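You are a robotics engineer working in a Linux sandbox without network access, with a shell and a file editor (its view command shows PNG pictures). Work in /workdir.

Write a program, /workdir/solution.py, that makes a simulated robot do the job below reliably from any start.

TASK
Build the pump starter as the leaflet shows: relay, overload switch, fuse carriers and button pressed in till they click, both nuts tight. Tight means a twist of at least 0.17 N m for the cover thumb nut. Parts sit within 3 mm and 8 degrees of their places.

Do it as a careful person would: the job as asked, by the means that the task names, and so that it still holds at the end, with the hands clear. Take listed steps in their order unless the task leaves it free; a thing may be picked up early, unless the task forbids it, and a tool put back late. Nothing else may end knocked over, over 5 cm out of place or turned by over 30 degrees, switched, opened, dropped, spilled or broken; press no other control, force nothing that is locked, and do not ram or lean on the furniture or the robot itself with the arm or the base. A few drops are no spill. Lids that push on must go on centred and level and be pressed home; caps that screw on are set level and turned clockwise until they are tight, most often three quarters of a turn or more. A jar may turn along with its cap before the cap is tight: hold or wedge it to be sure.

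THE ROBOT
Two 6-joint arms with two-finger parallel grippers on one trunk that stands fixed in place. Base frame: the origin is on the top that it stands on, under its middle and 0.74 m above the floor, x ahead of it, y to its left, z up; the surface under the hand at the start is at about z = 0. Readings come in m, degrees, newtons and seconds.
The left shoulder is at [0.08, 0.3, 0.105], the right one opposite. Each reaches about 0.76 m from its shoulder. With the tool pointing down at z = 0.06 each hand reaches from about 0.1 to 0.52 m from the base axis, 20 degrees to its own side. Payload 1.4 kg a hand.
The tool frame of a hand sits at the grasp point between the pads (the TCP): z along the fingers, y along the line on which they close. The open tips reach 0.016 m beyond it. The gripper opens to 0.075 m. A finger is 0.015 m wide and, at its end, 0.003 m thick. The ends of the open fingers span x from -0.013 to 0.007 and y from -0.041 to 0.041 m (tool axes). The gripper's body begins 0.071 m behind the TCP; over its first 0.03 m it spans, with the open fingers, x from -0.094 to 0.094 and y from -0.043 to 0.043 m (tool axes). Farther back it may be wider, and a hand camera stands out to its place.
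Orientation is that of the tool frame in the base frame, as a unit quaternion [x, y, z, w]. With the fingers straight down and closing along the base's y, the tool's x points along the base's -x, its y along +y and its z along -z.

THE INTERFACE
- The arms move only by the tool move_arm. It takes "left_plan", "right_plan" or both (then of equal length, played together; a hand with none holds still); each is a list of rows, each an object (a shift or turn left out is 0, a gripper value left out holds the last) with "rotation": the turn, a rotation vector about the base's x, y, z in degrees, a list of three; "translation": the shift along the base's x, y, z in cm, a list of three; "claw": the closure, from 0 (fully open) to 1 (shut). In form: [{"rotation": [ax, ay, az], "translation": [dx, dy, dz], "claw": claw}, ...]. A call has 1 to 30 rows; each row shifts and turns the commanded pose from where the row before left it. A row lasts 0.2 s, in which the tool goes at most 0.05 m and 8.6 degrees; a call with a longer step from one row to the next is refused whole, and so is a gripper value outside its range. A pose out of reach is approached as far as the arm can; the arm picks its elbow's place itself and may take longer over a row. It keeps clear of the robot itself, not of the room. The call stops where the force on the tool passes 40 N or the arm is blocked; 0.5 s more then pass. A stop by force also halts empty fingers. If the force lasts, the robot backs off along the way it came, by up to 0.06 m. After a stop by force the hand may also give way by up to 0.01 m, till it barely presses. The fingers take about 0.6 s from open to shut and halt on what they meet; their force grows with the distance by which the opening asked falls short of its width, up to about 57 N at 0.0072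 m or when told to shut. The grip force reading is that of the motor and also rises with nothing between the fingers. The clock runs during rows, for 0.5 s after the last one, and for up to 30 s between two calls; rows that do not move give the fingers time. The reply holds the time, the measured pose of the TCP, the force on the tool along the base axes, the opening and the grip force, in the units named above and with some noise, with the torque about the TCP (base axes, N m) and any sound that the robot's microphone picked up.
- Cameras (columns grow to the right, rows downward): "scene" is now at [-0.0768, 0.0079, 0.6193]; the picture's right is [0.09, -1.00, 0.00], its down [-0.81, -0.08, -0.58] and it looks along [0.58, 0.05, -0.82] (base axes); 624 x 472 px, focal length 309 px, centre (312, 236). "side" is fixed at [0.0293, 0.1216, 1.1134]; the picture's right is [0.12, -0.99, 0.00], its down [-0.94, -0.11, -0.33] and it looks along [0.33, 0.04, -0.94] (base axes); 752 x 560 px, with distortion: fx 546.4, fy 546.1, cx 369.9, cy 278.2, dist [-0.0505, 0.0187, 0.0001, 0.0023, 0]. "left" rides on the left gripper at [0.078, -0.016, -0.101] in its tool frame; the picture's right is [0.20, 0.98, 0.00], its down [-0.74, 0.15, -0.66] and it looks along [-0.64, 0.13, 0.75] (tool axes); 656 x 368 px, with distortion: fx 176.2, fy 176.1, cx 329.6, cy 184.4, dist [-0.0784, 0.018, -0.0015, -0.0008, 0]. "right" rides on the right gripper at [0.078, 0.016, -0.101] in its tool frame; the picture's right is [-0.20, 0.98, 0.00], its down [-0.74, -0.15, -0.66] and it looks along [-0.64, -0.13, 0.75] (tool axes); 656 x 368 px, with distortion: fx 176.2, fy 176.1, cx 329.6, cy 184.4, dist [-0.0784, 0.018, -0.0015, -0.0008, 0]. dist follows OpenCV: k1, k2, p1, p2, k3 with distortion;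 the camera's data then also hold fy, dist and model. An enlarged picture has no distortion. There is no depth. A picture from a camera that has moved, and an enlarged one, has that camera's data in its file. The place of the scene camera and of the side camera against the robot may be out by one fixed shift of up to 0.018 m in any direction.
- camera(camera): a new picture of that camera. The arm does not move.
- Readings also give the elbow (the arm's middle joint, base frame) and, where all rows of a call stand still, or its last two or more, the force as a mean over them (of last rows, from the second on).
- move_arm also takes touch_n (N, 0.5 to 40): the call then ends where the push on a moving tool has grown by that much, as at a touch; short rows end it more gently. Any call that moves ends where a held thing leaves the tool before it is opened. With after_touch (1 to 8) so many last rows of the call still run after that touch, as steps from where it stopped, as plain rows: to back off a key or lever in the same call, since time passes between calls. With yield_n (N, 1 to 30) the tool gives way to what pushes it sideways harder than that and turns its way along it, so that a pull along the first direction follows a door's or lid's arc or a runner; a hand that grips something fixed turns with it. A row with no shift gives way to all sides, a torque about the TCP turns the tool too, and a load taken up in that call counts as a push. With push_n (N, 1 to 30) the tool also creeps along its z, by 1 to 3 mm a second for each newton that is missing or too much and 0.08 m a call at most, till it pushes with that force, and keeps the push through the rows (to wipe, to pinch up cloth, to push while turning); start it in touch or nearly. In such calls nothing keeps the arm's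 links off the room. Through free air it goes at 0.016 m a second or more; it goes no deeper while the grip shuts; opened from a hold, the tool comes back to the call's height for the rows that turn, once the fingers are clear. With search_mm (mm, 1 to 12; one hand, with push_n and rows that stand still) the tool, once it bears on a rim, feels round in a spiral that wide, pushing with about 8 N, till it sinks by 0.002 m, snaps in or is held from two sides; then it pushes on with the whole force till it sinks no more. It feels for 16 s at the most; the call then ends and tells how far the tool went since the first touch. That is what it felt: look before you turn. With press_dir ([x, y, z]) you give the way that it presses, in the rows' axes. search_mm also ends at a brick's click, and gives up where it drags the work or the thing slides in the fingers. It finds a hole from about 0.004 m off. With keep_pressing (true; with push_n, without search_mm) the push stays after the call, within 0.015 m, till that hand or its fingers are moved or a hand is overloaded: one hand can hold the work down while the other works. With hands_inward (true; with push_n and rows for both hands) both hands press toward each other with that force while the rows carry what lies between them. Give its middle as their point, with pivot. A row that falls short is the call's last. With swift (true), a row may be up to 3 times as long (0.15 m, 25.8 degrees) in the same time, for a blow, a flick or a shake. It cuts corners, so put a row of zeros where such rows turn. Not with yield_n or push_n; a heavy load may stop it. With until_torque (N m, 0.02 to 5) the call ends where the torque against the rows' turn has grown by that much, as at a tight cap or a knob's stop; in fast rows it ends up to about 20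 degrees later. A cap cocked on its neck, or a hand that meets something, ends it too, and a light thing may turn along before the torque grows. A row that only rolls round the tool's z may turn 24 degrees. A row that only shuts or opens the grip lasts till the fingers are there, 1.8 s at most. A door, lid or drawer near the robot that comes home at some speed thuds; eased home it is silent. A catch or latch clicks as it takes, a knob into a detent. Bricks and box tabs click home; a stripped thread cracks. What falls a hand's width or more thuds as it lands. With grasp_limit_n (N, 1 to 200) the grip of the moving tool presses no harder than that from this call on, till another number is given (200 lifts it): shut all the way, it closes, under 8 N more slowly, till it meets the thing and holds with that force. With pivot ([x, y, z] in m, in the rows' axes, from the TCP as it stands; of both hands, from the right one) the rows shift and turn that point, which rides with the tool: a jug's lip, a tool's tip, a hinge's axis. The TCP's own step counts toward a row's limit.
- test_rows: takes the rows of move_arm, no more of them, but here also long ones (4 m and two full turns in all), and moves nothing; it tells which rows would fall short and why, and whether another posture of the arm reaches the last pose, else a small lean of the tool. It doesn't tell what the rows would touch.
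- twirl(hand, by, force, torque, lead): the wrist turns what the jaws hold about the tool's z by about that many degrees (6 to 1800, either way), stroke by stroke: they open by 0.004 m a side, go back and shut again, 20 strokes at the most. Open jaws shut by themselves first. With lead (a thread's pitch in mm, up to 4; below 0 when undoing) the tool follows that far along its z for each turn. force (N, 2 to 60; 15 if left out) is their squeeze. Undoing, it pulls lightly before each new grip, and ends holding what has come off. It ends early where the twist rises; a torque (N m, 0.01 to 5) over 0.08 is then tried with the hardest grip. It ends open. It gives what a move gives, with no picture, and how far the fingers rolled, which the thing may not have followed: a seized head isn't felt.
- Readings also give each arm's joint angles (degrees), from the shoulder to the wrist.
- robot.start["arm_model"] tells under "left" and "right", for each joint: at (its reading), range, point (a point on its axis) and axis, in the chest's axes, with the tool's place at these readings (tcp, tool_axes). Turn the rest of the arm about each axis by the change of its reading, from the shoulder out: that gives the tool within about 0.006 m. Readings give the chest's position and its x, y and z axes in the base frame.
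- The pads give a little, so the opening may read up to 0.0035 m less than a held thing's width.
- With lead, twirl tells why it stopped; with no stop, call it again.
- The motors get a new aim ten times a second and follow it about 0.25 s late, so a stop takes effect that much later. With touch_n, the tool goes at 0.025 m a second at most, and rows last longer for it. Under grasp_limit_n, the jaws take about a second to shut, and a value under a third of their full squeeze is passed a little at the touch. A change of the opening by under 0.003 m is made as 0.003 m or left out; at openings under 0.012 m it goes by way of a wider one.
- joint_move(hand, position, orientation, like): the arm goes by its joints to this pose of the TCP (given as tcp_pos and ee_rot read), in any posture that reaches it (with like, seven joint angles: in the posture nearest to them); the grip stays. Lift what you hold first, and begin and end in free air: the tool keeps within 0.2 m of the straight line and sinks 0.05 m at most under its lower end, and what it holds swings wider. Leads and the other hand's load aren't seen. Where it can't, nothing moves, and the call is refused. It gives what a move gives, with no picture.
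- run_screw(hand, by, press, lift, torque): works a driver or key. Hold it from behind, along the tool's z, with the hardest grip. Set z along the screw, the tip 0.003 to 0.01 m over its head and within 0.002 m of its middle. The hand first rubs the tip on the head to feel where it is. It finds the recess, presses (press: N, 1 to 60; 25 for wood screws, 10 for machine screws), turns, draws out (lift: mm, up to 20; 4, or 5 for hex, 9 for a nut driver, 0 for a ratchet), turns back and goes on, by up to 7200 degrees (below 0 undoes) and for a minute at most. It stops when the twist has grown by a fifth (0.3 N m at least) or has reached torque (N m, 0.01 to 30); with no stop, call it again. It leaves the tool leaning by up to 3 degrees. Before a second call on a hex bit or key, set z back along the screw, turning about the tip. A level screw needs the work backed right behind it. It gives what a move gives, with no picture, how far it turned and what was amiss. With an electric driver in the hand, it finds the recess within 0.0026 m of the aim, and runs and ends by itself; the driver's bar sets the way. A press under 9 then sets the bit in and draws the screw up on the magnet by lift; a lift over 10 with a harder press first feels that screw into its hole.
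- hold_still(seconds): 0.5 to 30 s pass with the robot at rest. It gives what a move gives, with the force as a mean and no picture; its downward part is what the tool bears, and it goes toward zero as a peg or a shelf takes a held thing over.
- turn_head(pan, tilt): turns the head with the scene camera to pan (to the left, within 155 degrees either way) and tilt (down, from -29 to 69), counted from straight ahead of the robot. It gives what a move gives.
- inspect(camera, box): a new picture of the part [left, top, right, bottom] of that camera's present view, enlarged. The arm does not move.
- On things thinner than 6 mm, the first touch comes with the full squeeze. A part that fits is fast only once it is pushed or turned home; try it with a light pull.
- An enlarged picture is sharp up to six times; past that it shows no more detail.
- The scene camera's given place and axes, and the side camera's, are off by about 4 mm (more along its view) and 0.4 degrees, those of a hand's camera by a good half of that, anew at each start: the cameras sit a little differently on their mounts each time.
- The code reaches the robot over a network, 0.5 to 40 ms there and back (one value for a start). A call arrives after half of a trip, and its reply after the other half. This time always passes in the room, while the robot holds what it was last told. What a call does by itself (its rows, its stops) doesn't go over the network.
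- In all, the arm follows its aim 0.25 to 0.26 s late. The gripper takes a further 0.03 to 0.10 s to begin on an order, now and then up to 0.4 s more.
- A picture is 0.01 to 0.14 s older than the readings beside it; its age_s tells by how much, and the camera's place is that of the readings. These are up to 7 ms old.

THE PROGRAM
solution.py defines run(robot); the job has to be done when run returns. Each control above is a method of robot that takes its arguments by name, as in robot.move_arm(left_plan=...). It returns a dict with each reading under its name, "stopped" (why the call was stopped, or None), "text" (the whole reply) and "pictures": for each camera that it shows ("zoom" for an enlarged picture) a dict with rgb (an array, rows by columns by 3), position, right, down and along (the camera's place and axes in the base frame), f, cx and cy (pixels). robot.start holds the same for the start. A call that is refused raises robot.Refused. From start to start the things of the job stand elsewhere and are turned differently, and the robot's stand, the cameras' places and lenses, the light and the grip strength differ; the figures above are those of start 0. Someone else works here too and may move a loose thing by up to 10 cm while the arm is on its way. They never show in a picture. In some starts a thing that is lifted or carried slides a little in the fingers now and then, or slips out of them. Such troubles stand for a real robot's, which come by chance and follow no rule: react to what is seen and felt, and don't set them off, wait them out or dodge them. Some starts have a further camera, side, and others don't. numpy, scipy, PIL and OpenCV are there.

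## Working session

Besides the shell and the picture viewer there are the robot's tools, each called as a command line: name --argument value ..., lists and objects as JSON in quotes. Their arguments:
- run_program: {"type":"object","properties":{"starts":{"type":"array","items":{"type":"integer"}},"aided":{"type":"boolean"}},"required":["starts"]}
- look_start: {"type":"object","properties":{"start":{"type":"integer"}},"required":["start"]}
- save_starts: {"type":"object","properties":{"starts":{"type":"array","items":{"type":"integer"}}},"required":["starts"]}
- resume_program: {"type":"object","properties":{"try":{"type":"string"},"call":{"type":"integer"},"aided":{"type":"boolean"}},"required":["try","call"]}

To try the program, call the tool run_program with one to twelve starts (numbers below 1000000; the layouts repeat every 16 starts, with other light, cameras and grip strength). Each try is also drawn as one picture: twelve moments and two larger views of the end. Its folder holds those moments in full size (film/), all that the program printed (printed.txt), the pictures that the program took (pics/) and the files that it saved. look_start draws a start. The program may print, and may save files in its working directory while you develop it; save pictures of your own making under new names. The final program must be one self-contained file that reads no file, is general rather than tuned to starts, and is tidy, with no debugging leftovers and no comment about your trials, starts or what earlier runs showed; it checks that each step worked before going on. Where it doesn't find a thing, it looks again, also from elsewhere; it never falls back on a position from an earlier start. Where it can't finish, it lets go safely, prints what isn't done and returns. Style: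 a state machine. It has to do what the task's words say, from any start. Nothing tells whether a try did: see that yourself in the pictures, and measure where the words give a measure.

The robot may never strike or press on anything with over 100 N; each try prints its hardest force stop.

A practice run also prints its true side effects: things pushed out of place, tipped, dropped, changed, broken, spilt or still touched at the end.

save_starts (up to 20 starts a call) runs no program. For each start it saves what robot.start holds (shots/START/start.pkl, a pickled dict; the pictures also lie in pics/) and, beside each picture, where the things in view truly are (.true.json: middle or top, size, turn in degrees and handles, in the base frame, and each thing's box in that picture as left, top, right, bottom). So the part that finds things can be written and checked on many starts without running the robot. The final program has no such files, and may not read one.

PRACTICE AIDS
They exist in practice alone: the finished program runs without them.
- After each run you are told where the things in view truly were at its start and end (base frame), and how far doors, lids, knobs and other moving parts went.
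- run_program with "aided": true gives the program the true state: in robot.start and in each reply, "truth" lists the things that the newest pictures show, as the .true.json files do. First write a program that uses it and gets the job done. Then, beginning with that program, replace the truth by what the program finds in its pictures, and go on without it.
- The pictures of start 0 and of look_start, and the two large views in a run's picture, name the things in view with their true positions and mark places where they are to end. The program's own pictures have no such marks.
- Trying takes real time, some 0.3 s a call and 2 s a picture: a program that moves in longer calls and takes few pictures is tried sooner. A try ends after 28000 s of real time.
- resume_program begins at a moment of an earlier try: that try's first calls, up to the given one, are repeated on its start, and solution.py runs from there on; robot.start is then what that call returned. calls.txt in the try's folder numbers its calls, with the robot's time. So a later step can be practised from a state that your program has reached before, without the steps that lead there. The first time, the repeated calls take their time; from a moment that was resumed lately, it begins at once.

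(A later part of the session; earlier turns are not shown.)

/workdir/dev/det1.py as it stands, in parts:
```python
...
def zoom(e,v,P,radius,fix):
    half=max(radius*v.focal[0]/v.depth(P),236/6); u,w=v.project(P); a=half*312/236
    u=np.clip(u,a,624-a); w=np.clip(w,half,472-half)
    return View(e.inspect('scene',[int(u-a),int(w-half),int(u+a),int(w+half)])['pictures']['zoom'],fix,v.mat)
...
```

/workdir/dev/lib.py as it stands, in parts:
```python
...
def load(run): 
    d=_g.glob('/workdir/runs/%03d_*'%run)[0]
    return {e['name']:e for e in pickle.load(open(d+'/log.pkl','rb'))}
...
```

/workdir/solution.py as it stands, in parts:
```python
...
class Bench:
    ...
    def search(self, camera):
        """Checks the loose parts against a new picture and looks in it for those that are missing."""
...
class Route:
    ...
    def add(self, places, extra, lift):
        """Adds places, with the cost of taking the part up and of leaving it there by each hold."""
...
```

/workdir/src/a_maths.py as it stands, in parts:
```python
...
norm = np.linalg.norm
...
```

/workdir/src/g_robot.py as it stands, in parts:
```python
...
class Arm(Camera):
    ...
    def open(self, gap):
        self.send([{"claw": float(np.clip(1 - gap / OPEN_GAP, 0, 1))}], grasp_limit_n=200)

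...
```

run_program --starts '[140,141,142,143,144,145,146,147,148,149,150,151]'

```text
start 140: the program ran to its end; ended at 1145 s after 699 calls; force stops 0; side effects: none; picture: runs/046_start140/film.png
truly, at the start (base frame, m): run capacitor middle [0.417, -0.074, 0.031], turned 92.0 degrees; terminal block middle [0.362, -0.028, 0.011], turned -71.0 degrees; cable grommet middle [0.274, 0.124, 0.011], turned 101.0 degrees; cable grommet middle [0.409, 0.149, 0.011], turned -120.0 degrees; starter cover middle [0.423, -0.478, 0.032], turned 177.0 degrees; start relay middle [0.263, -0.181, 0.011], turned 117.0 degrees; overload switch middle [0.252, 0.193, 0.009], turned 22.0 degrees; fuse carrier middle [0.201, -0.072, 0.007], turned 81.0 degrees; fuse carrier middle [0.162, -0.154, 0.007], turned 175.0 degrees; cover thumb nut middle [0.273, -0.281, 0.009], turned 144.0 degrees; stop button middle [0.535, -0.246, 0.008], turned 179.0 degrees; leaflet middle [0.68, -0.193, 0.133], turned -92.0 degrees
truly, at the end (base frame, m): run capacitor middle [0.395, -0.166, 0.043], turned 77.0 degrees; terminal block middle [0.353, -0.179, 0.023], turned 90.0 degrees; cable grommet middle [0.318, -0.162, 0.028], turned 90.0 degrees; cable grommet middle [0.319, -0.196, 0.028], turned -90.0 degrees; starter cover middle [0.371, -0.21, 0.072], turned -90.0 degrees; start relay middle [0.396, -0.212, 0.031], turned 90.0 degrees; overload switch middle [0.397, -0.254, 0.032], turned -90.0 degrees; fuse carrier middle [0.347, -0.228, 0.027], turned -90.0 degrees; fuse carrier middle [0.347, -0.258, 0.027], turned -90.0 degrees; cover thumb nut middle [0.37, -0.277, 0.088], turned 88.0 degrees; cover thumb nut middle [0.37, -0.143, 0.088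], turned -51.0 degrees; stop button middle [0.371, -0.21, 0.104], turned 116.0 degrees
The terminal block is in place.
The relay is in place.
The overload switch is in place.
The fuse carrier is in place.
The fuse carrier is in place.
The capacitor is in place.
The grommet is in place.
The grommet is in place.
The cover is in place.
The thumb nut is in place.
The thumb nut is in place.
The button is in place.

start 141: the program ran to its end; ended at 1141 s after 665 calls; force stops 0; side effects: none; picture: runs/046_start141/film.png
truly, at the start (base frame, m): run capacitor middle [0.383, 0.06, 0.031], turned 121.0 degrees; terminal block middle [0.215, -0.005, 0.011], turned 98.0 degrees; cable grommet middle [0.095, 0.172, 0.011], turned 10.0 degrees; cable grommet middle [0.426, 0.114, 0.011], turned 102.0 degrees; starter cover middle [0.401, -0.311, 0.032], turned 4.0 degrees; start relay middle [0.48, 0.1, 0.011], turned -104.0 degrees; overload switch middle [0.264, -0.188, 0.009], turned 111.0 degrees; fuse carrier middle [0.479, 0.008, 0.007], turned -71.0 degrees; fuse carrier middle [0.44, 0.195, 0.007], turned -93.0 degrees; cover thumb nut middle [0.239, -0.073, 0.009], turned -159.0 degrees; cover thumb nut middle [0.394, -0.504, 0.009], turned 136.0 degrees; stop button middle [0.151, -0.232, 0.008], turned 123.0 degrees; leaflet middle [0.686, -0.051, 0.133], turned -93.0 degrees
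truly, at the end (base frame, m): run capacitor middle [0.395, -0.066, 0.043], turned 106.0 degrees; terminal block middle [0.353, -0.079, 0.023], turned 90.0 degrees; cable grommet middle [0.319, -0.096, 0.028], turned 90.0 degrees; cable grommet middle [0.319, -0.062, 0.028], turned 90.0 degrees; starter cover middle [0.37, -0.109, 0.072], turned 90.0 degrees; start relay middle [0.396, -0.112, 0.032], turned -90.0 degrees; overload switch middle [0.397, -0.154, 0.032], turned -90.0 degrees; fuse carrier middle [0.347, -0.158, 0.027], turned 90.0 degrees; fuse carrier middle [0.347, -0.128, 0.027], turned -90.0 degrees; cover thumb nut middle [0.37, -0.177, 0.088], turned -176.0 degrees; cover thumb nut middle [0.37, -0.043, 0.088], turned 152.0 degrees; stop button middle [0.37, -0.109, 0.104], turned -74.0 degrees
The terminal block is in place.
The relay is in place.
The overload switch is in place.
The fuse carrier is in place.
The fuse carrier is in place.
The capacitor is in place.
The grommet is in place.
The grommet is in place.
The cover is in place.
The thumb nut is in place.
The thumb nut is in place.
The button is in place.

start 142: the program ran to its end; ended at 1219 s after 727 calls; force stops 0; side effects: none; picture: runs/046_start142/film.png
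truly, at the start (base frame, m): run capacitor middle [0.466, 0.261, 0.031], turned 163.0 degrees; terminal block middle [0.108, 0.074, 0.011], turned -57.0 degrees; cable grommet middle [0.314, 0.184, 0.011], turned 38.0 degrees; cable grommet middle [0.367, 0.431, 0.011], turned 54.0 degrees; starter cover middle [0.304, -0.196, 0.032], turned -20.0 degrees; start relay middle [0.234, -0.07, 0.011], turned 87.0 degrees; overload switch middle [0.538, 0.267, 0.009], turned -33.0 degrees; fuse carrier middle [0.183, 0.276, 0.007], turned 59.0 degrees; fuse carrier middle [0.451, 0.048, 0.007], turned 167.0 degrees; cover thumb nut middle [0.268, -0.333, 0.009], turned -10.0 degrees; cover thumb nut middle [0.116, -0.003, 0.009], turned -17.0 degrees; stop button middle [0.169, 0.023, 0.008], turned 113.0 degrees; leaflet middle [0.629, -0.01, 0.133], turned -91.0 degrees
truly, at the end (base frame, m): run capacitor middle [0.345, 0.084, 0.043], turned 84.0 degrees; terminal block middle [0.303, 0.071, 0.023], turned -90.0 degrees; cable grommet middle [0.269, 0.088, 0.028], turned -90.0 degrees; cable grommet middle [0.268, 0.054, 0.028], turned -90.0 degrees; starter cover middle [0.32, 0.041, 0.072], turned -90.0 degrees; start relay middle [0.346, 0.038, 0.032], turned -90.0 degrees; overload switch middle [0.347, -0.004, 0.032], turned 89.0 degrees; fuse carrier middle [0.297, 0.022, 0.027], turned -90.0 degrees; fuse carrier middle [0.297, -0.008, 0.027], turned 90.0 degrees; cover thumb nut middle [0.32, -0.027, 0.088], turned -5.0 degrees; cover thumb nut middle [0.32, 0.107, 0.088], turned -133.0 degrees; stop button middle [0.32, 0.041, 0.104], turned 143.0 degrees
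The terminal block is in place.
The relay is in place.
The overload switch is in place.
The fuse carrier is in place.
The fuse carrier is in place.
The capacitor is in place.
The grommet is in place.
The grommet is in place.
The cover is in place.
The thumb nut is in place.
The thumb nut is in place.
The button is in place.

start 143: the program ran to its end; ended at 1258 s after 768 calls; force stops 0; side effects: none; picture: runs/046_start143/film.png
truly, at the start (base frame, m): run capacitor middle [0.48, -0.137, 0.031], turned -33.0 degrees; terminal block middle [0.42, 0.106, 0.011], turned -101.0 degrees; cable grommet middle [0.258, 0.027, 0.011], turned -121.0 degrees; cable grommet middle [0.185, 0.172, 0.011], turned -54.0 degrees; starter cover middle [0.195, -0.154, 0.032], turned -102.0 degrees; start relay middle [0.464, -0.06, 0.011], turned -37.0 degrees; overload switch middle [0.305, 0.167, 0.009], turned -86.0 degrees; fuse carrier middle [0.454, 0.298, 0.007], turned 120.0 degrees; fuse carrier middle [0.354, 0.113, 0.007], turned -177.0 degrees; cover thumb nut middle [0.171, -0.004, 0.009], turned 126.0 degrees; cover thumb nut middle [0.423, -0.317, 0.009], turned 149.0 degrees; stop button middle [0.359, -0.405, 0.008], turned 74.0 degrees; leaflet middle [0.648, -0.196, 0.133], turned -85.0 degrees
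truly, at the end (base frame, m): run capacitor middle [0.395, -0.066, 0.043], turned -17.0 degrees; terminal block middle [0.353, -0.079, 0.023], turned -89.0 degrees; cable grommet middle [0.318, -0.062, 0.028], turned -90.0 degrees; cable grommet middle [0.319, -0.096, 0.028], turned -90.0 degrees; starter cover middle [0.371, -0.111, 0.072], turned -90.0 degrees; start relay middle [0.396, -0.112, 0.031], turned 90.0 degrees; overload switch middle [0.397, -0.154, 0.032], turned -90.0 degrees; fuse carrier middle [0.347, -0.158, 0.028], turned 90.0 degrees; fuse carrier middle [0.347, -0.128, 0.027], turned -90.0 degrees; cover thumb nut middle [0.37, -0.043, 0.088], turned 97.0 degrees; cover thumb nut middle [0.37, -0.177, 0.088], turned 77.0 degrees; stop button middle [0.371, -0.111, 0.104], turned 89.0 degrees
The terminal block is in place.
The relay is in place.
The overload switch is in place.
The fuse carrier is in place.
The fuse carrier is in place.
The capacitor is in place.
The grommet is in place.
The grommet is in place.
The cover is in place.
The thumb nut is in place.
The thumb nut is in place.
The button is in place.

start 144: the program ran to its end; ended at 1251 s after 733 calls; force stops 0; side effects: none; picture: runs/046_start144/film.png
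truly, at the start (base frame, m): run capacitor middle [0.505, 0.277, 0.031], turned 12.0 degrees; terminal block middle [0.397, 0.207, 0.011], turned 154.0 degrees; cable grommet middle [0.504, 0.134, 0.011], turned -146.0 degrees; cable grommet middle [0.459, 0.109, 0.011], turned 121.0 degrees; starter cover middle [0.24, -0.116, 0.032], turned -131.0 degrees; start relay middle [0.385, 0.335, 0.011], turned 153.0 degrees; overload switch middle [0.341, 0.422, 0.009], turned -15.0 degrees; fuse carrier middle [0.473, 0.224, 0.007], turned -145.0 degrees; fuse carrier middle [0.286, 0.261, 0.007], turned 115.0 degrees; cover thumb nut middle [0.394, 0.038, 0.009], turned -100.0 degrees; cover thumb nut middle [0.367, -0.025, 0.009], turned 103.0 degrees; stop button middle [0.194, 0.087, 0.008], turned 29.0 degrees; leaflet middle [0.523, -0.149, 0.133], turned -133.0 degrees
truly, at the end (base frame, m): run capacitor middle [0.374, 0.098, 0.043], turned -78.0 degrees; terminal block middle [0.335, 0.119, 0.023], turned 45.0 degrees; cable grommet middle [0.323, 0.156, 0.028], turned -135.0 degrees; cable grommet middle [0.299, 0.131, 0.028], turned -135.0 degrees; starter cover middle [0.326, 0.085, 0.072], turned -135.0 degrees; start relay middle [0.342, 0.065, 0.031], turned -135.0 degrees; overload switch middle [0.313, 0.035, 0.032], turned -135.0 degrees; fuse carrier middle [0.275, 0.067, 0.027], turned -135.0 degrees; fuse carrier middle [0.296, 0.088, 0.027], turned -135.0 degrees; cover thumb nut middle [0.278, 0.037, 0.088], turned -149.0 degrees; cover thumb nut middle [0.373, 0.132, 0.088], turned 72.0 degrees; stop button middle [0.326, 0.085, 0.104], turned 32.0 degrees
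The terminal block is in place.
The relay is in place.
The overload switch is in place.
The fuse carrier is in place.
The fuse carrier is in place.
The capacitor is in place.
The grommet is in place.
The grommet is in place.
The cover is in place.
The thumb nut is in place.
The thumb nut is in place.
The button is in place.

start 145: the program ran to its end; ended at 1244 s after 730 calls; force stops 0; side effects: none; picture: runs/046_start145/film.png
truly, at the start (base frame, m): run capacitor middle [0.123, 0.051, 0.031], turned 79.0 degrees; terminal block middle [0.333, 0.555, 0.011], turned -55.0 degrees; cable grommet middle [0.215, 0.358, 0.011], turned -98.0 degrees; cable grommet middle [0.182, 0.131, 0.011], turned 58.0 degrees; starter cover middle [0.339, -0.033, 0.032], turned -5.0 degrees; start relay middle [0.219, 0.236, 0.011], turned -176.0 degrees; overload switch middle [0.343, 0.281, 0.009], turned 85.0 degrees; fuse carrier middle [0.366, 0.397, 0.007], turned -96.0 degrees; fuse carrier middle [0.464, 0.397, 0.007], turned -134.0 degrees; cover thumb nut middle [0.179, -0.242, 0.009], turned 90.0 degrees; cover thumb nut middle [0.176, 0.004, 0.009], turned 47.0 degrees; stop button middle [0.194, -0.083, 0.008], turned 98.0 degrees; leaflet middle [0.633, 0.164, 0.133], turned -90.0 degrees
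truly, at the end (base frame, m): run capacitor middle [0.345, 0.184, 0.043], turned -10.0 degrees; terminal block middle [0.303, 0.171, 0.023], turned 90.0 degrees; cable grommet middle [0.269, 0.154, 0.028], turned 90.0 degrees; cable grommet middle [0.269, 0.188, 0.028], turned 90.0 degrees; starter cover middle [0.32, 0.141, 0.072], turned 90.0 degrees; start relay middle [0.346, 0.138, 0.031], turned 90.0 degrees; overload switch middle [0.347, 0.096, 0.032], turned 90.0 degrees; fuse carrier middle [0.297, 0.122, 0.027], turned 90.0 degrees; cover thumb nut middle [0.32, 0.073, 0.088], turned 149.0 degrees; cover thumb nut middle [0.32, 0.207, 0.088], turned -85.0 degrees; stop button middle [0.32, 0.141, 0.104], turned 99.0 degrees
The terminal block is in place.
The relay is in place.
The overload switch is in place.
The fuse carrier is in place.
The fuse carrier is in place.
The capacitor is in place.
The grommet is in place.
The grommet is in place.
The cover is in place.
The thumb nut is in place.
The thumb nut is in place.
The button is in place.

start 146: the program ran to its end; ended at 1271 s after 753 calls; force stops 0; side effects: none; picture: runs/046_start146/film.png
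truly, at the start (base frame, m): run capacitor middle [0.386, 0.21, 0.031], turned -80.0 degrees; terminal block middle [0.204, -0.083, 0.011], turned -15.0 degrees; cable grommet middle [0.441, 0.077, 0.011], turned 28.0 degrees; cable grommet middle [0.208, 0.054, 0.011], turned 175.0 degrees; starter cover middle [0.455, -0.355, 0.032], turned -84.0 degrees; start relay middle [0.487, -0.184, 0.011], turned -109.0 degrees; overload switch middle [0.378, 0.059, 0.009], turned 50.0 degrees; fuse carrier middle [0.463, -0.078, 0.007], turned -75.0 degrees; fuse carrier middle [0.519, 0.011, 0.007], turned 109.0 degrees; cover thumb nut middle [0.237, -0.132, 0.009], turned -154.0 degrees; cover thumb nut middle [0.289, -0.392, 0.009], turned 151.0 degrees; stop button middle [0.217, -0.316, 0.008], turned -73.0 degrees; leaflet middle [0.686, -0.077, 0.133], turned -91.0 degrees
truly, at the end (base frame, m): run capacitor middle [0.395, -0.066, 0.043], turned -140.0 degrees; terminal block middle [0.353, -0.079, 0.023], turned -90.0 degrees; cable grommet middle [0.319, -0.096, 0.028], turned -90.0 degrees; cable grommet middle [0.318, -0.062, 0.028], turned -90.0 degrees; starter cover middle [0.371, -0.11, 0.072], turned -90.0 degrees; start relay middle [0.396, -0.112, 0.032], turned -90.0 degrees; overload switch middle [0.397, -0.154, 0.032], turned -90.0 degrees; fuse carrier middle [0.347, -0.128, 0.027], turned 90.0 degrees; fuse carrier middle [0.347, -0.158, 0.027], turned -90.0 degrees; cover thumb nut middle [0.37, -0.177, 0.088], turned -175.0 degrees; cover thumb nut middle [0.37, -0.043, 0.088], turned 171.0 degrees; stop button middle [0.371, -0.11, 0.104], turned -92.0 degrees
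The terminal block is in place.
The relay is in place.
The overload switch is in place.
The fuse carrier is in place.
The fuse carrier is in place.
The capacitor is in place.
The grommet is in place.
The grommet is in place.
The cover is in place.
The thumb nut is in place.
The thumb nut is in place.
The button is in place.

start 147: the program ran to its end; ended at 1228 s after 694 calls; force stops 0; side effects: none; picture: runs/046_start147/film.png
truly, at the start (base frame, m): run capacitor middle [0.344, 0.104, 0.031], turned 129.0 degrees; terminal block middle [0.238, 0.162, 0.011], turned 76.0 degrees; cable grommet middle [0.236, 0.067, 0.011], turned -96.0 degrees; cable grommet middle [0.423, 0.165, 0.011], turned -131.0 degrees; starter cover middle [0.283, -0.498, 0.032], turned 158.0 degrees; start relay middle [0.139, 0.243, 0.011], turned -136.0 degrees; overload switch middle [0.472, 0.103, 0.009], turned 58.0 degrees; fuse carrier middle [0.258, -0.085, 0.007], turned 130.0 degrees; fuse carrier middle [0.248, 0.291, 0.007], turned 114.0 degrees; cover thumb nut middle [0.483, -0.223, 0.009], turned -142.0 degrees; cover thumb nut middle [0.275, -0.306, 0.009], turned 129.0 degrees; stop button middle [0.389, -0.298, 0.008], turned -119.0 degrees; leaflet middle [0.68, -0.16, 0.133], turned -93.0 degrees
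truly, at the end (base frame, m): run capacitor middle [0.395, -0.066, 0.043], turned -115.0 degrees; terminal block middle [0.353, -0.079, 0.023], turned 90.0 degrees; cable grommet middle [0.318, -0.062, 0.028], turned -90.0 degrees; cable grommet middle [0.319, -0.096, 0.028], turned 90.0 degrees; starter cover middle [0.37, -0.11, 0.072], turned -89.0 degrees; start relay middle [0.396, -0.112, 0.031], turned -90.0 degrees; overload switch middle [0.397, -0.154, 0.032], turned -90.0 degrees; fuse carrier middle [0.347, -0.158, 0.027], turned -90.0 degrees; fuse carrier middle [0.347, -0.128, 0.027], turned -90.0 degrees; cover thumb nut middle [0.37, -0.043, 0.088], turned -123.0 degrees; cover thumb nut middle [0.37, -0.177, 0.088], turned 86.0 degrees; stop button middle [0.37, -0.11, 0.104], turned -60.0 degrees
The terminal block is in place.
The relay is in place.
The overload switch is in place.
The fuse carrier is in place.
The fuse carrier is in place.
The capacitor is in place.
The grommet is in place.
The grommet is in place.
The cover is in place.
The thumb nut is in place.
The thumb nut is in place.
The button is in place.

start 148: the program ran to its end; ended at 1282 s after 742 calls; force stops 0; side effects: none; picture: runs/046_start148/film.png
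truly, at the start (base frame, m): run capacitor middle [0.127, -0.022, 0.031], turned -112.0 degrees; terminal block middle [0.393, 0.12, 0.011], turned -119.0 degrees; cable grommet middle [0.091, 0.167, 0.011], turned -133.0 degrees; cable grommet middle [0.199, -0.024, 0.011], turned 23.0 degrees; starter cover middle [0.359, -0.362, 0.032], turned 3.0 degrees; start relay middle [0.241, 0.374, 0.011], turned 36.0 degrees; overload switch middle [0.48, 0.185, 0.009], turned -15.0 degrees; fuse carrier middle [0.309, 0.299, 0.007], turned -113.0 degrees; fuse carrier middle [0.136, 0.224, 0.007], turned -90.0 degrees; cover thumb nut middle [0.325, -0.209, 0.009], turned -43.0 degrees; cover thumb nut middle [0.164, -0.436, 0.009], turned -45.0 degrees; stop button middle [0.181, -0.381, 0.008], turned 93.0 degrees; leaflet middle [0.619, -0.081, 0.133], turned -87.0 degrees
truly, at the end (base frame, m): run capacitor middle [0.345, -0.016, 0.043], turned 23.0 degrees; terminal block middle [0.303, -0.029, 0.023], turned 90.0 degrees; cable grommet middle [0.269, -0.046, 0.028], turned -90.0 degrees; cable grommet middle [0.268, -0.012, 0.028], turned 90.0 degrees; starter cover middle [0.321, -0.06, 0.072], turned 90.0 degrees; start relay middle [0.346, -0.062, 0.031], turned 90.0 degrees; overload switch middle [0.347, -0.104, 0.032], turned 90.0 degrees; fuse carrier middle [0.297, -0.078, 0.027], turned 89.0 degrees; fuse carrier middle [0.297, -0.108, 0.027], turned -90.0 degrees; cover thumb nut middle [0.32, 0.007, 0.088], turned -16.0 degrees; cover thumb nut middle [0.32, -0.127, 0.088], turned -154.0 degrees; stop button middle [0.321, -0.06, 0.104], turned -107.0 degrees
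The terminal block is in place.
The relay is in place.
The overload switch is in place.
The fuse carrier is in place.
The fuse carrier is in place.
The capacitor is in place.
The grommet is in place.
The grommet is in place.
The cover is in place.
The thumb nut is in place.
The thumb nut is in place.
The button is in place.

start 149: the program ran to its end; ended at 1314 s after 815 calls; force stops 0; side effects: none; picture: runs/046_start149/film.png
truly, at the start (base frame, m): run capacitor middle [0.488, 0.137, 0.031], turned 42.0 degrees; terminal block middle [0.3, 0.438, 0.011], turned -84.0 degrees; cable grommet middle [0.405, 0.332, 0.011], turned -147.0 degrees; cable grommet middle [0.235, 0.113, 0.011], turned 37.0 degrees; starter cover middle [0.501, -0.118, 0.032], turned -154.0 degrees; start relay middle [0.215, 0.365, 0.011], turned 95.0 degrees; overload switch middle [0.155, 0.186, 0.009], turned 169.0 degrees; fuse carrier middle [0.281, 0.301, 0.007], turned -109.0 degrees; fuse carrier middle [0.349, 0.561, 0.007], turned -111.0 degrees; cover thumb nut middle [0.23, -0.098, 0.009], turned -145.0 degrees; cover thumb nut middle [0.41, 0.073, 0.009], turned -161.0 degrees; stop button middle [0.241, 0.226, 0.008], turned -94.0 degrees; leaflet middle [0.681, 0.213, 0.133], turned -91.0 degrees
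truly, at the end (base frame, m): run capacitor middle [0.395, 0.234, 0.043], turned -49.0 degrees; terminal block middle [0.353, 0.221, 0.023], turned 90.0 degrees; cable grommet middle [0.318, 0.204, 0.028], turned 91.0 degrees; cable grommet middle [0.319, 0.238, 0.028], turned -90.0 degrees; starter cover middle [0.37, 0.189, 0.072], turned -90.0 degrees; start relay middle [0.396, 0.188, 0.031], turned 90.0 degrees; overload switch middle [0.397, 0.146, 0.032], turned -90.0 degrees; fuse carrier middle [0.347, 0.142, 0.027], turned -89.0 degrees; fuse carrier middle [0.347, 0.172, 0.027], turned 90.0 degrees; cover thumb nut middle [0.37, 0.257, 0.088], turned -117.0 degrees; cover thumb nut middle [0.37, 0.123, 0.088], turned -147.0 degrees; stop button middle [0.37, 0.189, 0.104], turned -123.0 degrees
The terminal block is in place.
The relay is in place.
The overload switch is in place.
The fuse carrier is in place.
The fuse carrier is in place.
The capacitor is in place.
The grommet is in place.
The grommet is in place.
Setback: the right arm was stopped: stopped in row 5 (right hand): the held thing left the tool; the commanded pose is now the measured one
The cover has slipped out of the fingers.
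The cover is in place.
The thumb nut is in place.
The thumb nut can't be made out in the fingers, and is put back.
The thumb nut is in place.
The button is in place.

start 150: the program ran to its end; ended at 1227 s after 778 calls; force stops 0; side effects: none; picture: runs/046_start150/film.png
truly, at the start (base frame, m): run capacitor middle [0.154, 0.07, 0.031], turned 52.0 degrees; terminal block middle [0.404, 0.427, 0.011], turned -51.0 degrees; cable grommet middle [0.132, 0.209, 0.011], turned 86.0 degrees; cable grommet middle [0.37, 0.145, 0.011], turned 48.0 degrees; starter cover middle [0.387, -0.026, 0.032], turned -84.0 degrees; start relay middle [0.23, 0.343, 0.011], turned -125.0 degrees; overload switch middle [0.26, 0.459, 0.009], turned 98.0 degrees; fuse carrier middle [0.353, 0.325, 0.007], turned -168.0 degrees; fuse carrier middle [0.473, 0.516, 0.007], turned 120.0 degrees; cover thumb nut middle [0.373, 0.19, 0.009], turned 115.0 degrees; cover thumb nut middle [0.16, 0.139, 0.009], turned -109.0 degrees; stop button middle [0.213, -0.189, 0.008], turned -133.0 degrees; leaflet middle [0.578, 0.229, 0.133], turned -95.0 degrees
truly, at the end (base frame, m): run capacitor middle [0.295, 0.234, 0.043], turned -39.0 degrees; terminal block middle [0.253, 0.221, 0.023], turned -90.0 degrees; cable grommet middle [0.219, 0.204, 0.028], turned -90.0 degrees; cable grommet middle [0.218, 0.238, 0.028], turned -89.0 degrees; starter cover middle [0.27, 0.191, 0.072], turned -90.0 degrees; overload switch middle [0.297, 0.146, 0.032], turned 90.0 degrees; fuse carrier middle [0.247, 0.142, 0.028], turned -90.0 degrees; cover thumb nut middle [0.27, 0.123, 0.088], turned -51.0 degrees; cover thumb nut middle [0.27, 0.257, 0.088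], turned 94.0 degrees; stop button middle [0.27, 0.191, 0.104], turned -14.0 degrees
The terminal block is in place.
The relay is in place.
The overload switch is in place.
The fuse carrier is in place.
The fuse carrier is in place.
The capacitor is in place.
The grommet is in place.
The grommet is in place.
The cover is in place.
The thumb nut is in place.
The thumb nut is in place.
The button is in place.

start 151: the program ran to its end; ended at 1258 s after 729 calls; force stops 0; side effects: none; picture: runs/046_start151/film.png
truly, at the start (base frame, m): run capacitor middle [0.41, 0.034, 0.031], turned -83.0 degrees; terminal block middle [0.278, 0.013, 0.011], turned -70.0 degrees; cable grommet middle [0.194, 0.063, 0.011], turned -37.0 degrees; cable grommet middle [0.143, 0.034, 0.011], turned 77.0 degrees; starter cover middle [0.339, -0.37, 0.032], turned 145.0 degrees; start relay middle [0.498, 0.051, 0.011], turned 9.0 degrees; overload switch middle [0.488, -0.072, 0.009], turned 178.0 degrees; fuse carrier middle [0.309, 0.195, 0.007], turned -7.0 degrees; fuse carrier middle [0.326, 0.289, 0.007], turned 69.0 degrees; cover thumb nut middle [0.227, -0.052, 0.009], turned -153.0 degrees; cover thumb nut middle [0.41, -0.247, 0.009], turned 66.0 degrees; stop button middle [0.266, -0.104, 0.008], turned -103.0 degrees; leaflet middle [0.653, -0.037, 0.133], turned -89.0 degrees
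truly, at the end (base frame, m): run capacitor middle [0.395, -0.066, 0.043], turned -157.0 degrees; terminal block middle [0.353, -0.079, 0.023], turned -90.0 degrees; cable grommet middle [0.319, -0.062, 0.028], turned -90.0 degrees; cable grommet middle [0.319, -0.096, 0.028], turned 90.0 degrees; starter cover middle [0.37, -0.111, 0.072], turned -90.0 degrees; start relay middle [0.396, -0.112, 0.031], turned 90.0 degrees; overload switch middle [0.397, -0.154, 0.032], turned -90.0 degrees; fuse carrier middle [0.347, -0.128, 0.027], turned -90.0 degrees; fuse carrier middle [0.347, -0.158, 0.028], turned 90.0 degrees; cover thumb nut middle [0.37, -0.177, 0.088], turned 158.0 degrees; cover thumb nut middle [0.37, -0.043, 0.088], turned 160.0 degrees; stop button middle [0.37, -0.111, 0.104], turned -107.0 degrees
The terminal block is in place.
The relay is in place.
The overload switch is in place.
The fuse carrier is in place.
The fuse carrier is in place.
The capacitor is in place.
The grommet is in place.
The grommet is in place.
The cover is in place.
The thumb nut is in place.
The thumb nut is in place.
The button is in place.
```

```bash
cd /workdir; export OMP_NUM_THREADS=1; python - <<'P'
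import glob,json,os,numpy as np,cv2
ims=[]
for run,c in (('046_start145',(0.32,0.14)),('046_start150',(0.27,0.19))):
    best=None
    fs=sorted(glob.glob('runs/%s/pics/*zoom.json'%run),key=lambda f:int(os.path.basename(f).split('_')[0]))
    got=[]
    for f in fs:
        d=json.load(open(f)); p=np.array(d['position']); a=np.array(d['along'])
        if a[2]<-0.3 and 0.1<p[2]<0.3:
            hit=p+a*(0.03-p[2])/a[2]
            if np.linalg.norm(hit[:2]-c)<0.08 and d['f']<330:
                im=cv2.imread(f[:-5]+'.png'); hsv=cv2.cvtColor(im,cv2.COLOR_BGR2HSV)
                orange=((hsv[...,0]>6)&(hsv[...,0]<18)&(hsv[...,1]>150)).mean()
                if orange>0.002: got.append(f)
    f=got[-1]; print(f); ims.append(cv2.imread(f[:-5]+'.png'))
    ims.append(cv2.resize(cv2.imread(sorted(glob.glob('runs/%s/film/*'%run))[-1]),ims[-1].shape[1::-1]))
cv2.imwrite('/tmp/a.png',np.vstack([np.hstack(ims[:2]),np.hstack(ims[2:])]))
P
grep -h "until_torque" runs/045_start128/printed.txt runs/043_start102/printed.txt | grep -B1 -i "torque against\|row .*torque" | cut -c1-230 | head -14
```

```text
runs/046_start145/pics/456_zoom.json
runs/046_start150/pics/496_zoom.json
 #571 l n20 [ 3.7 -0.3 -0.2]  {'until_torque': 0.3} -> t896 [376.3 138.6  99.8] F [-0.8, 0.5, 0.4] T [-0.03, -0.25, 0.09] g22.8/45  
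 #578 l n30 [2.6 4.1 1.3]  {'until_torque': 0.3} -> t912 [373.3 136.6  99. ] F [-0.6, 0.6, -0.1] T [0.16, 0.05, -0.03] g22.0/40 stopped in row 13 (left hand): the torque grew by the amount asked; the commanded pose is now the meas
 #583 l n30 [0.  5.9 1.2]  {'until_torque': 0.3} -> t918 [372.3 134.3  99.1] F [0.3, -0.8, 1.0] T [-0.04, -0.09, -0.04] g22.4/43 stopped in row 4 (left hand): the torque grew by the amount asked; the commanded pose is now the meas
--
 #715 r n2 [ 0.4  0.8 -0.8]  {'until_torque': 0.3} -> t1191 [262.9  52.6 103.4] F [2.9, 5.8, 0.7] T [-0.26, 0.25, 0.14] g22.4/45  
 #721 r n30 [-10.6  13.3  -1.7]  {'until_torque': 0.3} -> t1201 [270.7  37.  107.8] F [-1.1, -0.1, -0.3] T [0.01, 0.0, -0.1] g22.4/44 stopped in row 8 (right hand): the torque grew by the amount asked; the commanded pose is now th
 #726 r n20 [-3.9 12.1 -2.7]  {'until_torque': 0.3} -> t1206 [264.8  41.6 106.2] F [1.5, 5.1, 1.2] T [-0.37, -0.17, -0.18] g22.4/44 stopped in row 3 (right hand): the torque grew by the amount asked; the commanded pose is now the 
--
 #637 l n8 [-0.3  2.9  0.1]  {'until_torque': 0.3} -> t1065 [266.6 260.3 102.7] F [1.3, 1.7, 3.8] T [0.07, -0.23, 0.13] g22.8/41  
 #643 l n30 [-5.6  1.6  5.1]  {'until_torque': 0.3} -> t1082 [268.  256.7 100.8] F [1.9, -0.3, 0.5] T [0.12, 0.02, -0.08] g22.4/41 stopped in row 25 (left hand): the torque grew by the amount asked; the commanded pose is now the m
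 #648 l n30 [-5.7  5.8  3.6]  {'until_torque': 0.3} -> t1090 [271.8 253.1  99.6] F [1.3, -0.6, 0.7] T [0.04, -0.08, -0.04] g22.4/39 stopped in row 5 (left hand): the torque grew by the amount asked; the commanded pose is now the m
--
 #784 l n30 [ 5.3  0.5 -2.7]  {'until_torque': 0.3} -> t1356 [275.4 133.7 100.6] F [0.5, 0.5, -0.1] T [-0.35, -0.36, 0.19] g22.4/42  
 #785 l n6 [ 0.6 -0.3 -1.2]  {'until_torque': 0.3} -> t1360 [276.5 133.8  99.5] F [-0.3, -0.1, 0.0] T [0.19, -0.11, 0.06] g22.4/42 stopped in row 6 (left hand): the torque grew by the amount asked; the commanded pose is now the me
```

View /tmp/a.png

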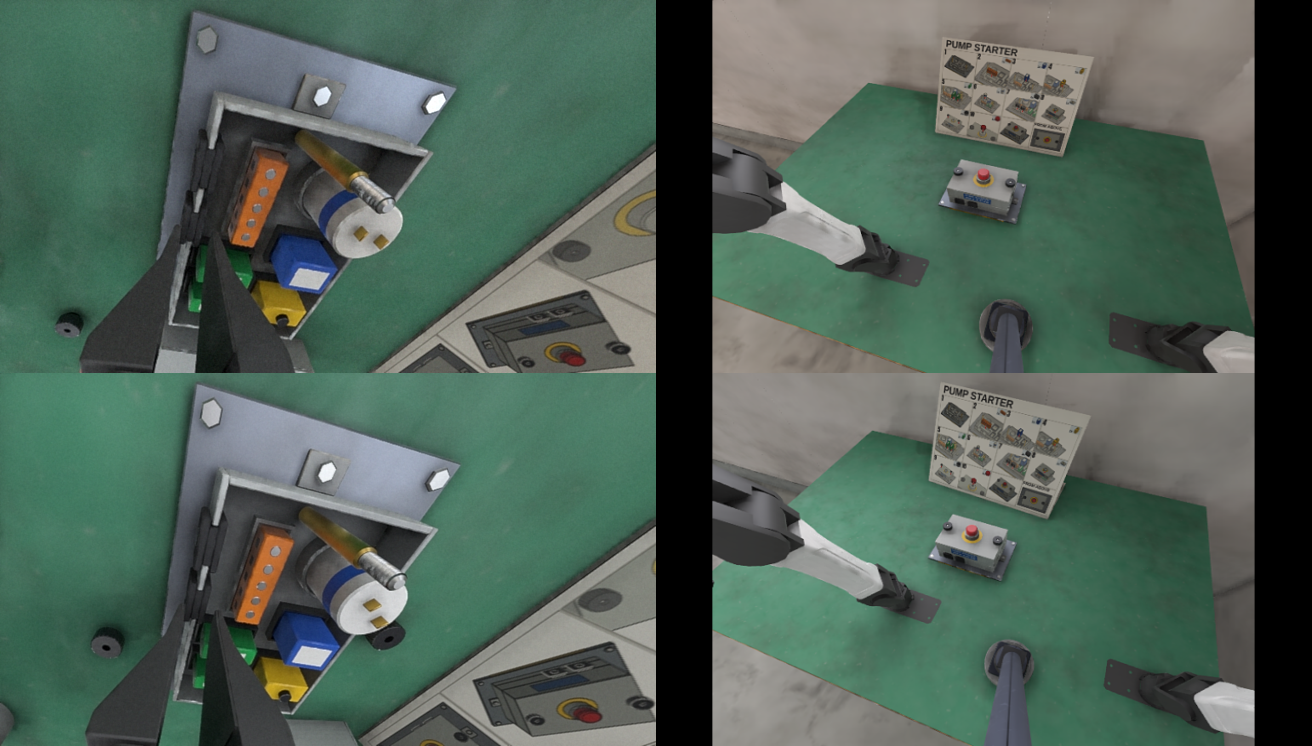

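```bash
cd /workdir; sed -n 1,40p src/a_maths.py; cat src/g_robot.py; python - <<'P'
import ast,re
s=open('solution.py').read(); t=ast.parse(s)
names=set()
for n in ast.walk(t):
    if isinstance(n,(ast.FunctionDef,ast.ClassDef)): names.add(n.name)
for n in t.body:
    if isinstance(n,ast.Assign):
        for x in ast.walk(n.targets[0]):
            if isinstance(x,ast.Name): names.add(x.id)
    if isinstance(n,(ast.Import,ast.ImportFrom)):
        for a in n.names: names.add(a.asname or a.name)
print('unused:',[n for n in names if len(re.findall(r'\b%s\b'%re.escape(n),s))<2])
print([l.strip() for l in s.splitlines() if re.search(r'trial|debug|TODO|start \d|run \d|earlier',l,re.I)])
P
```

```text
"""Assembles the pump starter of the leaflet with two arms and their cameras.

Lengths are in millimetres and angles in degrees; a pose is a 4 x 4 matrix. Every thing is known
by a model made of convex solids, whose edges are fitted to the pictures. The arms' readings are
corrected by what the hand cameras see, and each part is measured in the fingers before it is set
in. The class Job at the end is the state machine that goes through the leaflet.
"""
import functools
import itertools

import cv2
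import numpy as np
from scipy.optimize import least_squares
from scipy.sparse.csgraph import dijkstra
from scipy.spatial import ConvexHull, cKDTree
from scipy.spatial.transform import Rotation

# --------------------------------------------------------------------------------------------
# Poses
# --------------------------------------------------------------------------------------------

X, Y, Z = np.eye(3)
inv = np.linalg.inv
norm = np.linalg.norm


def shift(x=0.0, y=0.0, z=0.0):
    pose = np.eye(4)
    pose[:3, 3] = x, y, z
    return pose


def turn(vector):
    """The pose of a turn by a rotation vector in degrees."""
    pose = np.eye(4)
    pose[:3, :3] = cv2.Rodrigues(np.radians(np.asarray(vector, float)))[0]
    return pose


def rx(angle):
# --------------------------------------------------------------------------------------------
# Cameras and arms
# --------------------------------------------------------------------------------------------


class Setback(Exception):
    """Something didn't go as planned, and the job has to take stock again."""


class Camera:
    """A camera whose believed pose, self.pose, is kept up to date by locate()."""

    def __init__(self, robot, name):
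        self.robot, self.name = robot, name
        self.lens = robot.camera(camera=name)["pictures"][name]
        self.mat = View(self.lens).mat

    def picture(self):
        view = View(self.robot.camera(camera=self.name)["pictures"][self.name])
        view.pose = self.locate(view.given)
        return view

    def pixels(self, points):
        """Where points are in the whole picture, and that picture's size."""
        local = apply(inv(self.pose), points)
        flat = local[:, :2] / np.maximum(local[:, 2:], 20)
        square = np.minimum((flat ** 2).sum(1, keepdims=True), 3)
        k1, k2 = self.lens.get("dist", (0, 0))[:2]
        pixels = flat * (1 + k1 * square + k2 * square ** 2) * self.lens["f"] + (self.lens["cx"], self.lens["cy"])
        return pixels, np.array(np.shape(self.lens["rgb"])[1::-1])

    def close_up(self, points, margin):
        """An enlarged picture of these points and a margin round them."""
        points = np.reshape(points, (-1, 3))
        pixels, size = self.pixels(np.vstack([points + side * margin * self.pose[:3, axis]
                                              for side in (-1, 1) for axis in (0, 1)]))
        low, high = np.clip(pixels.min(0), 0, size), np.clip(pixels.max(0), 0, size)
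        half = size / 2 * np.clip(((high - low) / size).max(), 1 / 6, 1)
        middle = np.clip((low + high) / 2, half, size - half)
        box = [int(round(edge)) for edge in (*(middle - half), *(middle + half))]
        view = View(self.robot.inspect(camera=self.name, box=box)["pictures"]["zoom"], self.mat)
        view.pose = self.locate(view.given)
        return view


class Head(Camera):
    """The scene camera. It is set right by the housing, which stands level on the mat."""

    def __init__(self, robot):
        super().__init__(robot, "scene")
        self.correction = np.eye(4)
        self.home, self.aim = tuple(robot.start["head pan, tilt"]), (0, 0)
        self.locate(picture_pose(self.lens))

    def locate(self, given):
        self.given, self.pose = given, self.correction @ given
        return self.pose

    def correct(self, seen, true):
        self.correction = true @ inv(seen) @ self.correction
        self.locate(self.given)

    def face(self, pan, tilt):
        """Turns the head this far from where it looked at the start."""
        if (pan, tilt) != self.aim:
            self.robot.turn_head(pan=self.home[0] + pan, tilt=min(self.home[1] + tilt, 68))
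            self.aim = pan, tilt
            self.picture()


class Calibration:
    """How an arm's true pose differs from its readings, learnt from sightings of the housing.

    The rows of the errors: the base's pose, the joints' zeros, their gains, their give under
    gravity, their play, and the tool's pose on the wrist.
    """
    USUAL = np.array([[0] * 6, [0] * 6, [0] * 6, [0, 0.1, 0.1, 0, 0.1, 0],
                      [-0.15, -0.03, -0.03, -0.06, -0.1, -0.17], [0] * 6])
    DOUBT = np.array([[12, 12, 5, 0.5, 0.5, 0.3], [1, 2, 2.5, 3, 3, 4], [0.3] * 6,
                      [0.01, 0.15, 0.25, 0.5, 0.6, 0.01], [0.05] * 6, [1.5, 1.5, 1.5, 0.3, 0.3, 0.3]])
    MIDDLE = np.array([20, 20, 90, 70, 90, 0])

    def __init__(self, side):
        self.side, self.sightings = side, []
        self.set_errors(self.USUAL)

    @property
    def ready(self):
        return len(self.sightings) >= 3

    def set_errors(self, errors):
        self.errors = errors
        self.base, self.end = (shift(*row[:3]) @ turn(row[3:]) for row in errors[[0, 5]])

    def twist(self, joints, play):
        """How far each joint truly is from its reading."""
        _, zero, gain, give, slack, _ = self.errors
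        torques = gravity_torques(self.side, links(self.side, joints))
        return zero + gain * (joints - self.MIDDLE) / 60 + give * torques + slack * play

    def links(self, joints, play=0):
        chain = [self.base @ link for link in links(self.side, joints + self.twist(joints, play))]
        return chain[:-1] + [chain[-1] @ self.end]

    def joints_for(self, tools, play=0):
        """The readings at which the tool truly has these poses."""
        true = joints_for(self.side, inv(self.base) @ tools @ inv(self.end))
        return true - self.twist(true - self.twist(true, play), play)

    def learn(self, joints, play, in_tool, true, doubts):
        """Takes in that a thing at a true pose was seen at a pose in the tool's frame."""
        self.sightings.append((joints, play, in_tool, true, doubts))
        joints, play, in_tool, true, doubts = map(np.array, zip(*self.sightings))

        def misfit(scaled):
            self.set_errors(self.USUAL + self.DOUBT * scaled.reshape(6, 6))
            seen = self.links(joints, play)[-1] @ in_tool
            twist = np.degrees(np.cross(true[:, :3, :3], seen[:, :3, :3], axis=1).sum(2) / 2)
            return np.r_[(np.c_[seen[:, :3, 3] - true[:, :3, 3], twist] / doubts).ravel(), scaled]

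        start = ((self.errors - self.USUAL) / self.DOUBT).ravel()
        misfit(least_squares(misfit, start, loss="soft_l1", f_scale=2.0, ftol=1e-4).x)


class Arm(Camera):
    """One arm with its camera. Its poses are true ones, as far as they are known.

    A joint trails its command by LAG and its link trails the joint by PLAY; drag and slack keep
    track of the side to which each does so.
    """
    LAG, PLAY = 0.15, 0.15

    def __init__(self, robot, side):
        super().__init__(robot, side)
        self.side, self.model, self.local = side, Calibration(side), np.eye(4)
        self.held, self.grip, self.grip_merit = None, None, 0.0
        self.aimed, self.clicked = None, False
        self.drag, self.slack = np.zeros((2, 6))
        self.given_mount = self.mount = inv(self.reading_in(robot.start)) @ picture_pose(self.lens)
        self.take(robot.start)

    def reading_in(self, reply):
        reading = shift(*np.array(reply[self.side + "_tcp_pos"]) * 1000)
        reading[:3, :3] = Rotation.from_quat(reply[self.side + "_ee_rot"]).as_matrix()
        return reading

    def take(self, reply):
        """Takes in the readings of a reply."""
        self.gap = reply[self.side + "_finger_gap"] * 1000
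        sounds = "".join(line for line in reply["text"].splitlines() if line.startswith("heard"))
        self.clicked |= "snap" in sounds or "click" in sounds
        self.joints = np.delete(np.array(reply[self.side + "_joint angles"], float), 2)
        self.locate(self.reading_in(reply) @ self.given_mount)

    def locate(self, given):
        self.reading = given @ inv(self.given_mount)
        finer = joints_for(self.side, self.reading)
        if np.abs(finer - self.joints).max() < 2:
            self.joints = finer
        self.slack = np.clip(self.slack, self.joints - self.PLAY, self.joints + self.PLAY)
        self.play = (self.joints - self.slack) / self.PLAY
        self.tool = self.local @ self.model.links(self.joints, self.play)[-1]
        self.pose = self.tool @ self.mount
        return self.pose

    def correct(self, seen, true, learn):
        """Takes in that a thing seen at one pose is at the other: for here, and with learn for good."""
        in_tool = inv(self.tool) @ seen
        if learn:
            self.model.learn(self.joints, self.play, in_tool, true, (0.8, 0.8, 0.8, 0.2, 0.2, 0.2))
        self.set_local(true @ inv(self.model.links(self.joints, self.play)[-1] @ in_tool))

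    def set_local(self, local):
        self.local = local
        self.locate(self.reading @ self.given_mount)

    def forget_local(self):
        self.set_local(np.eye(4))

    def links(self, joints):
        return [self.local @ link for link in self.model.links(joints)]

    def joints_for(self, tools, play=0):
        return self.model.joints_for(inv(self.local) @ tools, play)

    def hand(self, tool, gap):
        """The hand's pieces, each a body with its pose."""
        return fingers_at(tool, gap) + [(PALMS[self.side], tool)]

    def scene(self):
        chain = self.links(self.joints)
        return self.hand(self.tool, self.gap) + [(limb, chain[link]) for link, limb in LIMBS.items()]

    def send(self, rows, **options):
        """Plays rows until they end or are stopped; gives the last reply."""
        for first in range(0, len(rows), 30):
            reply = self.robot.move_arm(**{self.side + "_plan": rows[first:first + 30]}, **options)
            self.take(reply)
            if reply["stopped"]:
                break
        return reply

    def rows(self, path, stride, swing=8.3):
        """The rows that lead from where the arm is through a list of joint readings."""
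        if not np.isfinite(path).all():
            raise Setback("a pose is out of reach")
        rows, last, drag = [], self.reading, self.drag
        for before, joints in zip([self.joints, *path], path):
            self.drag = np.clip(self.drag + (joints - before) / 0.08, -1, 1)
            pose = links(self.side, joints + self.LAG * (self.drag - drag))[-1]
            step, twist = pose[:3, 3] - last[:3, 3], turn_between(last, pose)
            count = int(max(norm(step) / stride, norm(twist) / swing)) + 1
            rows += [{"translation": (step / count / 10).tolist(), "rotation": (twist / count).tolist()}] * count
            last = pose
        for joints in path[:-1]:
            self.slack = np.clip(self.slack, joints - self.PLAY, joints + self.PLAY)
        return rows

    def line(self, *goals):
        """Joint readings along the straight ways through these poses."""
        tools = [self.tool]
        for start, goal in zip([self.tool, *goals], goals):
            count = int(max(norm(goal[:3, 3] - start[:3, 3]) / 20, norm(turn_between(start, goal)) / 7.7)) + 1
            tools += [blend(start, goal, (k + 1) / count) for k in range(count)]
        tools, self.aimed = np.array(tools[1:]), goals[-1]
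        return self.joints_for(tools, np.clip((self.joints_for(tools) - self.slack) / self.PLAY, -1, 1))

    def follow(self, path, stride=20):
        """Goes through joint readings in free air."""
        stopped = self.send(self.rows(path, stride))["stopped"]
        if stopped:
            raise Setback(f"the {self.side} arm was stopped: {stopped}")

    def sweep(self, postures):
        """Goes through postures by turning the joints evenly, with a short halt at each."""
        path, last = [], self.joints
        for posture in postures:
            tools = links(self.side, np.linspace(last, posture, 11))[-1]
            length = norm(np.diff(tools[:, :3, 3], axis=0), axis=1).max() * 10
            twist = max(norm(turn_between(a, b)) for a, b in zip(tools, tools[1:])) * 10
            path += [*np.linspace(last, posture, int(max(length / 38, twist / 8)) + 2)[1:], posture]
            last = posture
        self.follow(path, 45)
        if np.abs(self.joints - last).max() > 8:
            raise Setback(f"the {self.side} arm doesn't get to where it was sent")

    def move(self, goal, stride=20, within=None):
        """Goes straight to a pose, and goes on correcting until it is within so many mm."""
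        self.follow(self.line(goal), stride)
        for _ in range(4 if within else 0):
            if norm(goal[:3, 3] - self.tool[:3, 3]) < within and norm(turn_between(self.tool, goal)) < 0.8:
                break
            self.follow(self.line(blend(self.tool, goal, 0.75)))
        if within and norm(goal[:3, 3] - self.tool[:3, 3]) > within + 4:
            raise Setback(f"the {self.side} hand doesn't get to where it was sent")

    def sink(self, depth):
        """Aims the tool lower by this much, whether or not something holds it up."""
        aimed = shift(z=-depth) @ self.aimed
        self.move(shift(z=-depth) @ self.tool, 1.6)
        self.aimed = aimed

    def ease_off(self, rise):
        """Takes back what the last move fell short of its goal, and goes up."""
        self.move(shift(*(self.tool - self.aimed)[:3, 3]) @ shift(z=rise) @ self.tool, 5)

    def press(self, force):
        """Goes straight down until the push has grown by this force; tells whether it has."""
        stopped = self.send([{"translation": [0, 0, -0.3]}] * 30, touch_n=force)["stopped"]
        self.aimed = self.tool
        return bool(stopped)

    def settle(self):
        """Lets the arm sink until its load stands."""
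        self.send([{}] * 5, push_n=2, press_dir=[0, 0, -1])

    def open(self, gap):
        self.send([{"claw": float(np.clip(1 - gap / OPEN_GAP, 0, 1))}], grasp_limit_n=200)

    def squeeze(self, force):
        self.send([{"claw": 1.0}], grasp_limit_n=force)
unused: ['__len__']
['self.todo = list(STEPS)', 'return self.todo[0]', 'if self.todo and (self.states > MOST_STATES or self.setbacks > MOST_SETBACKS):', 'state = self.recover if self.todo else self.let_go if self.setbacks < 5 else None', 'if not self.todo:', 'self.todo.pop(0)', 'print("Not done: " + ", ".join(step.kind.name for step in self.todo) + ".")', 'self.todo, self.setbacks = [], 0']
```

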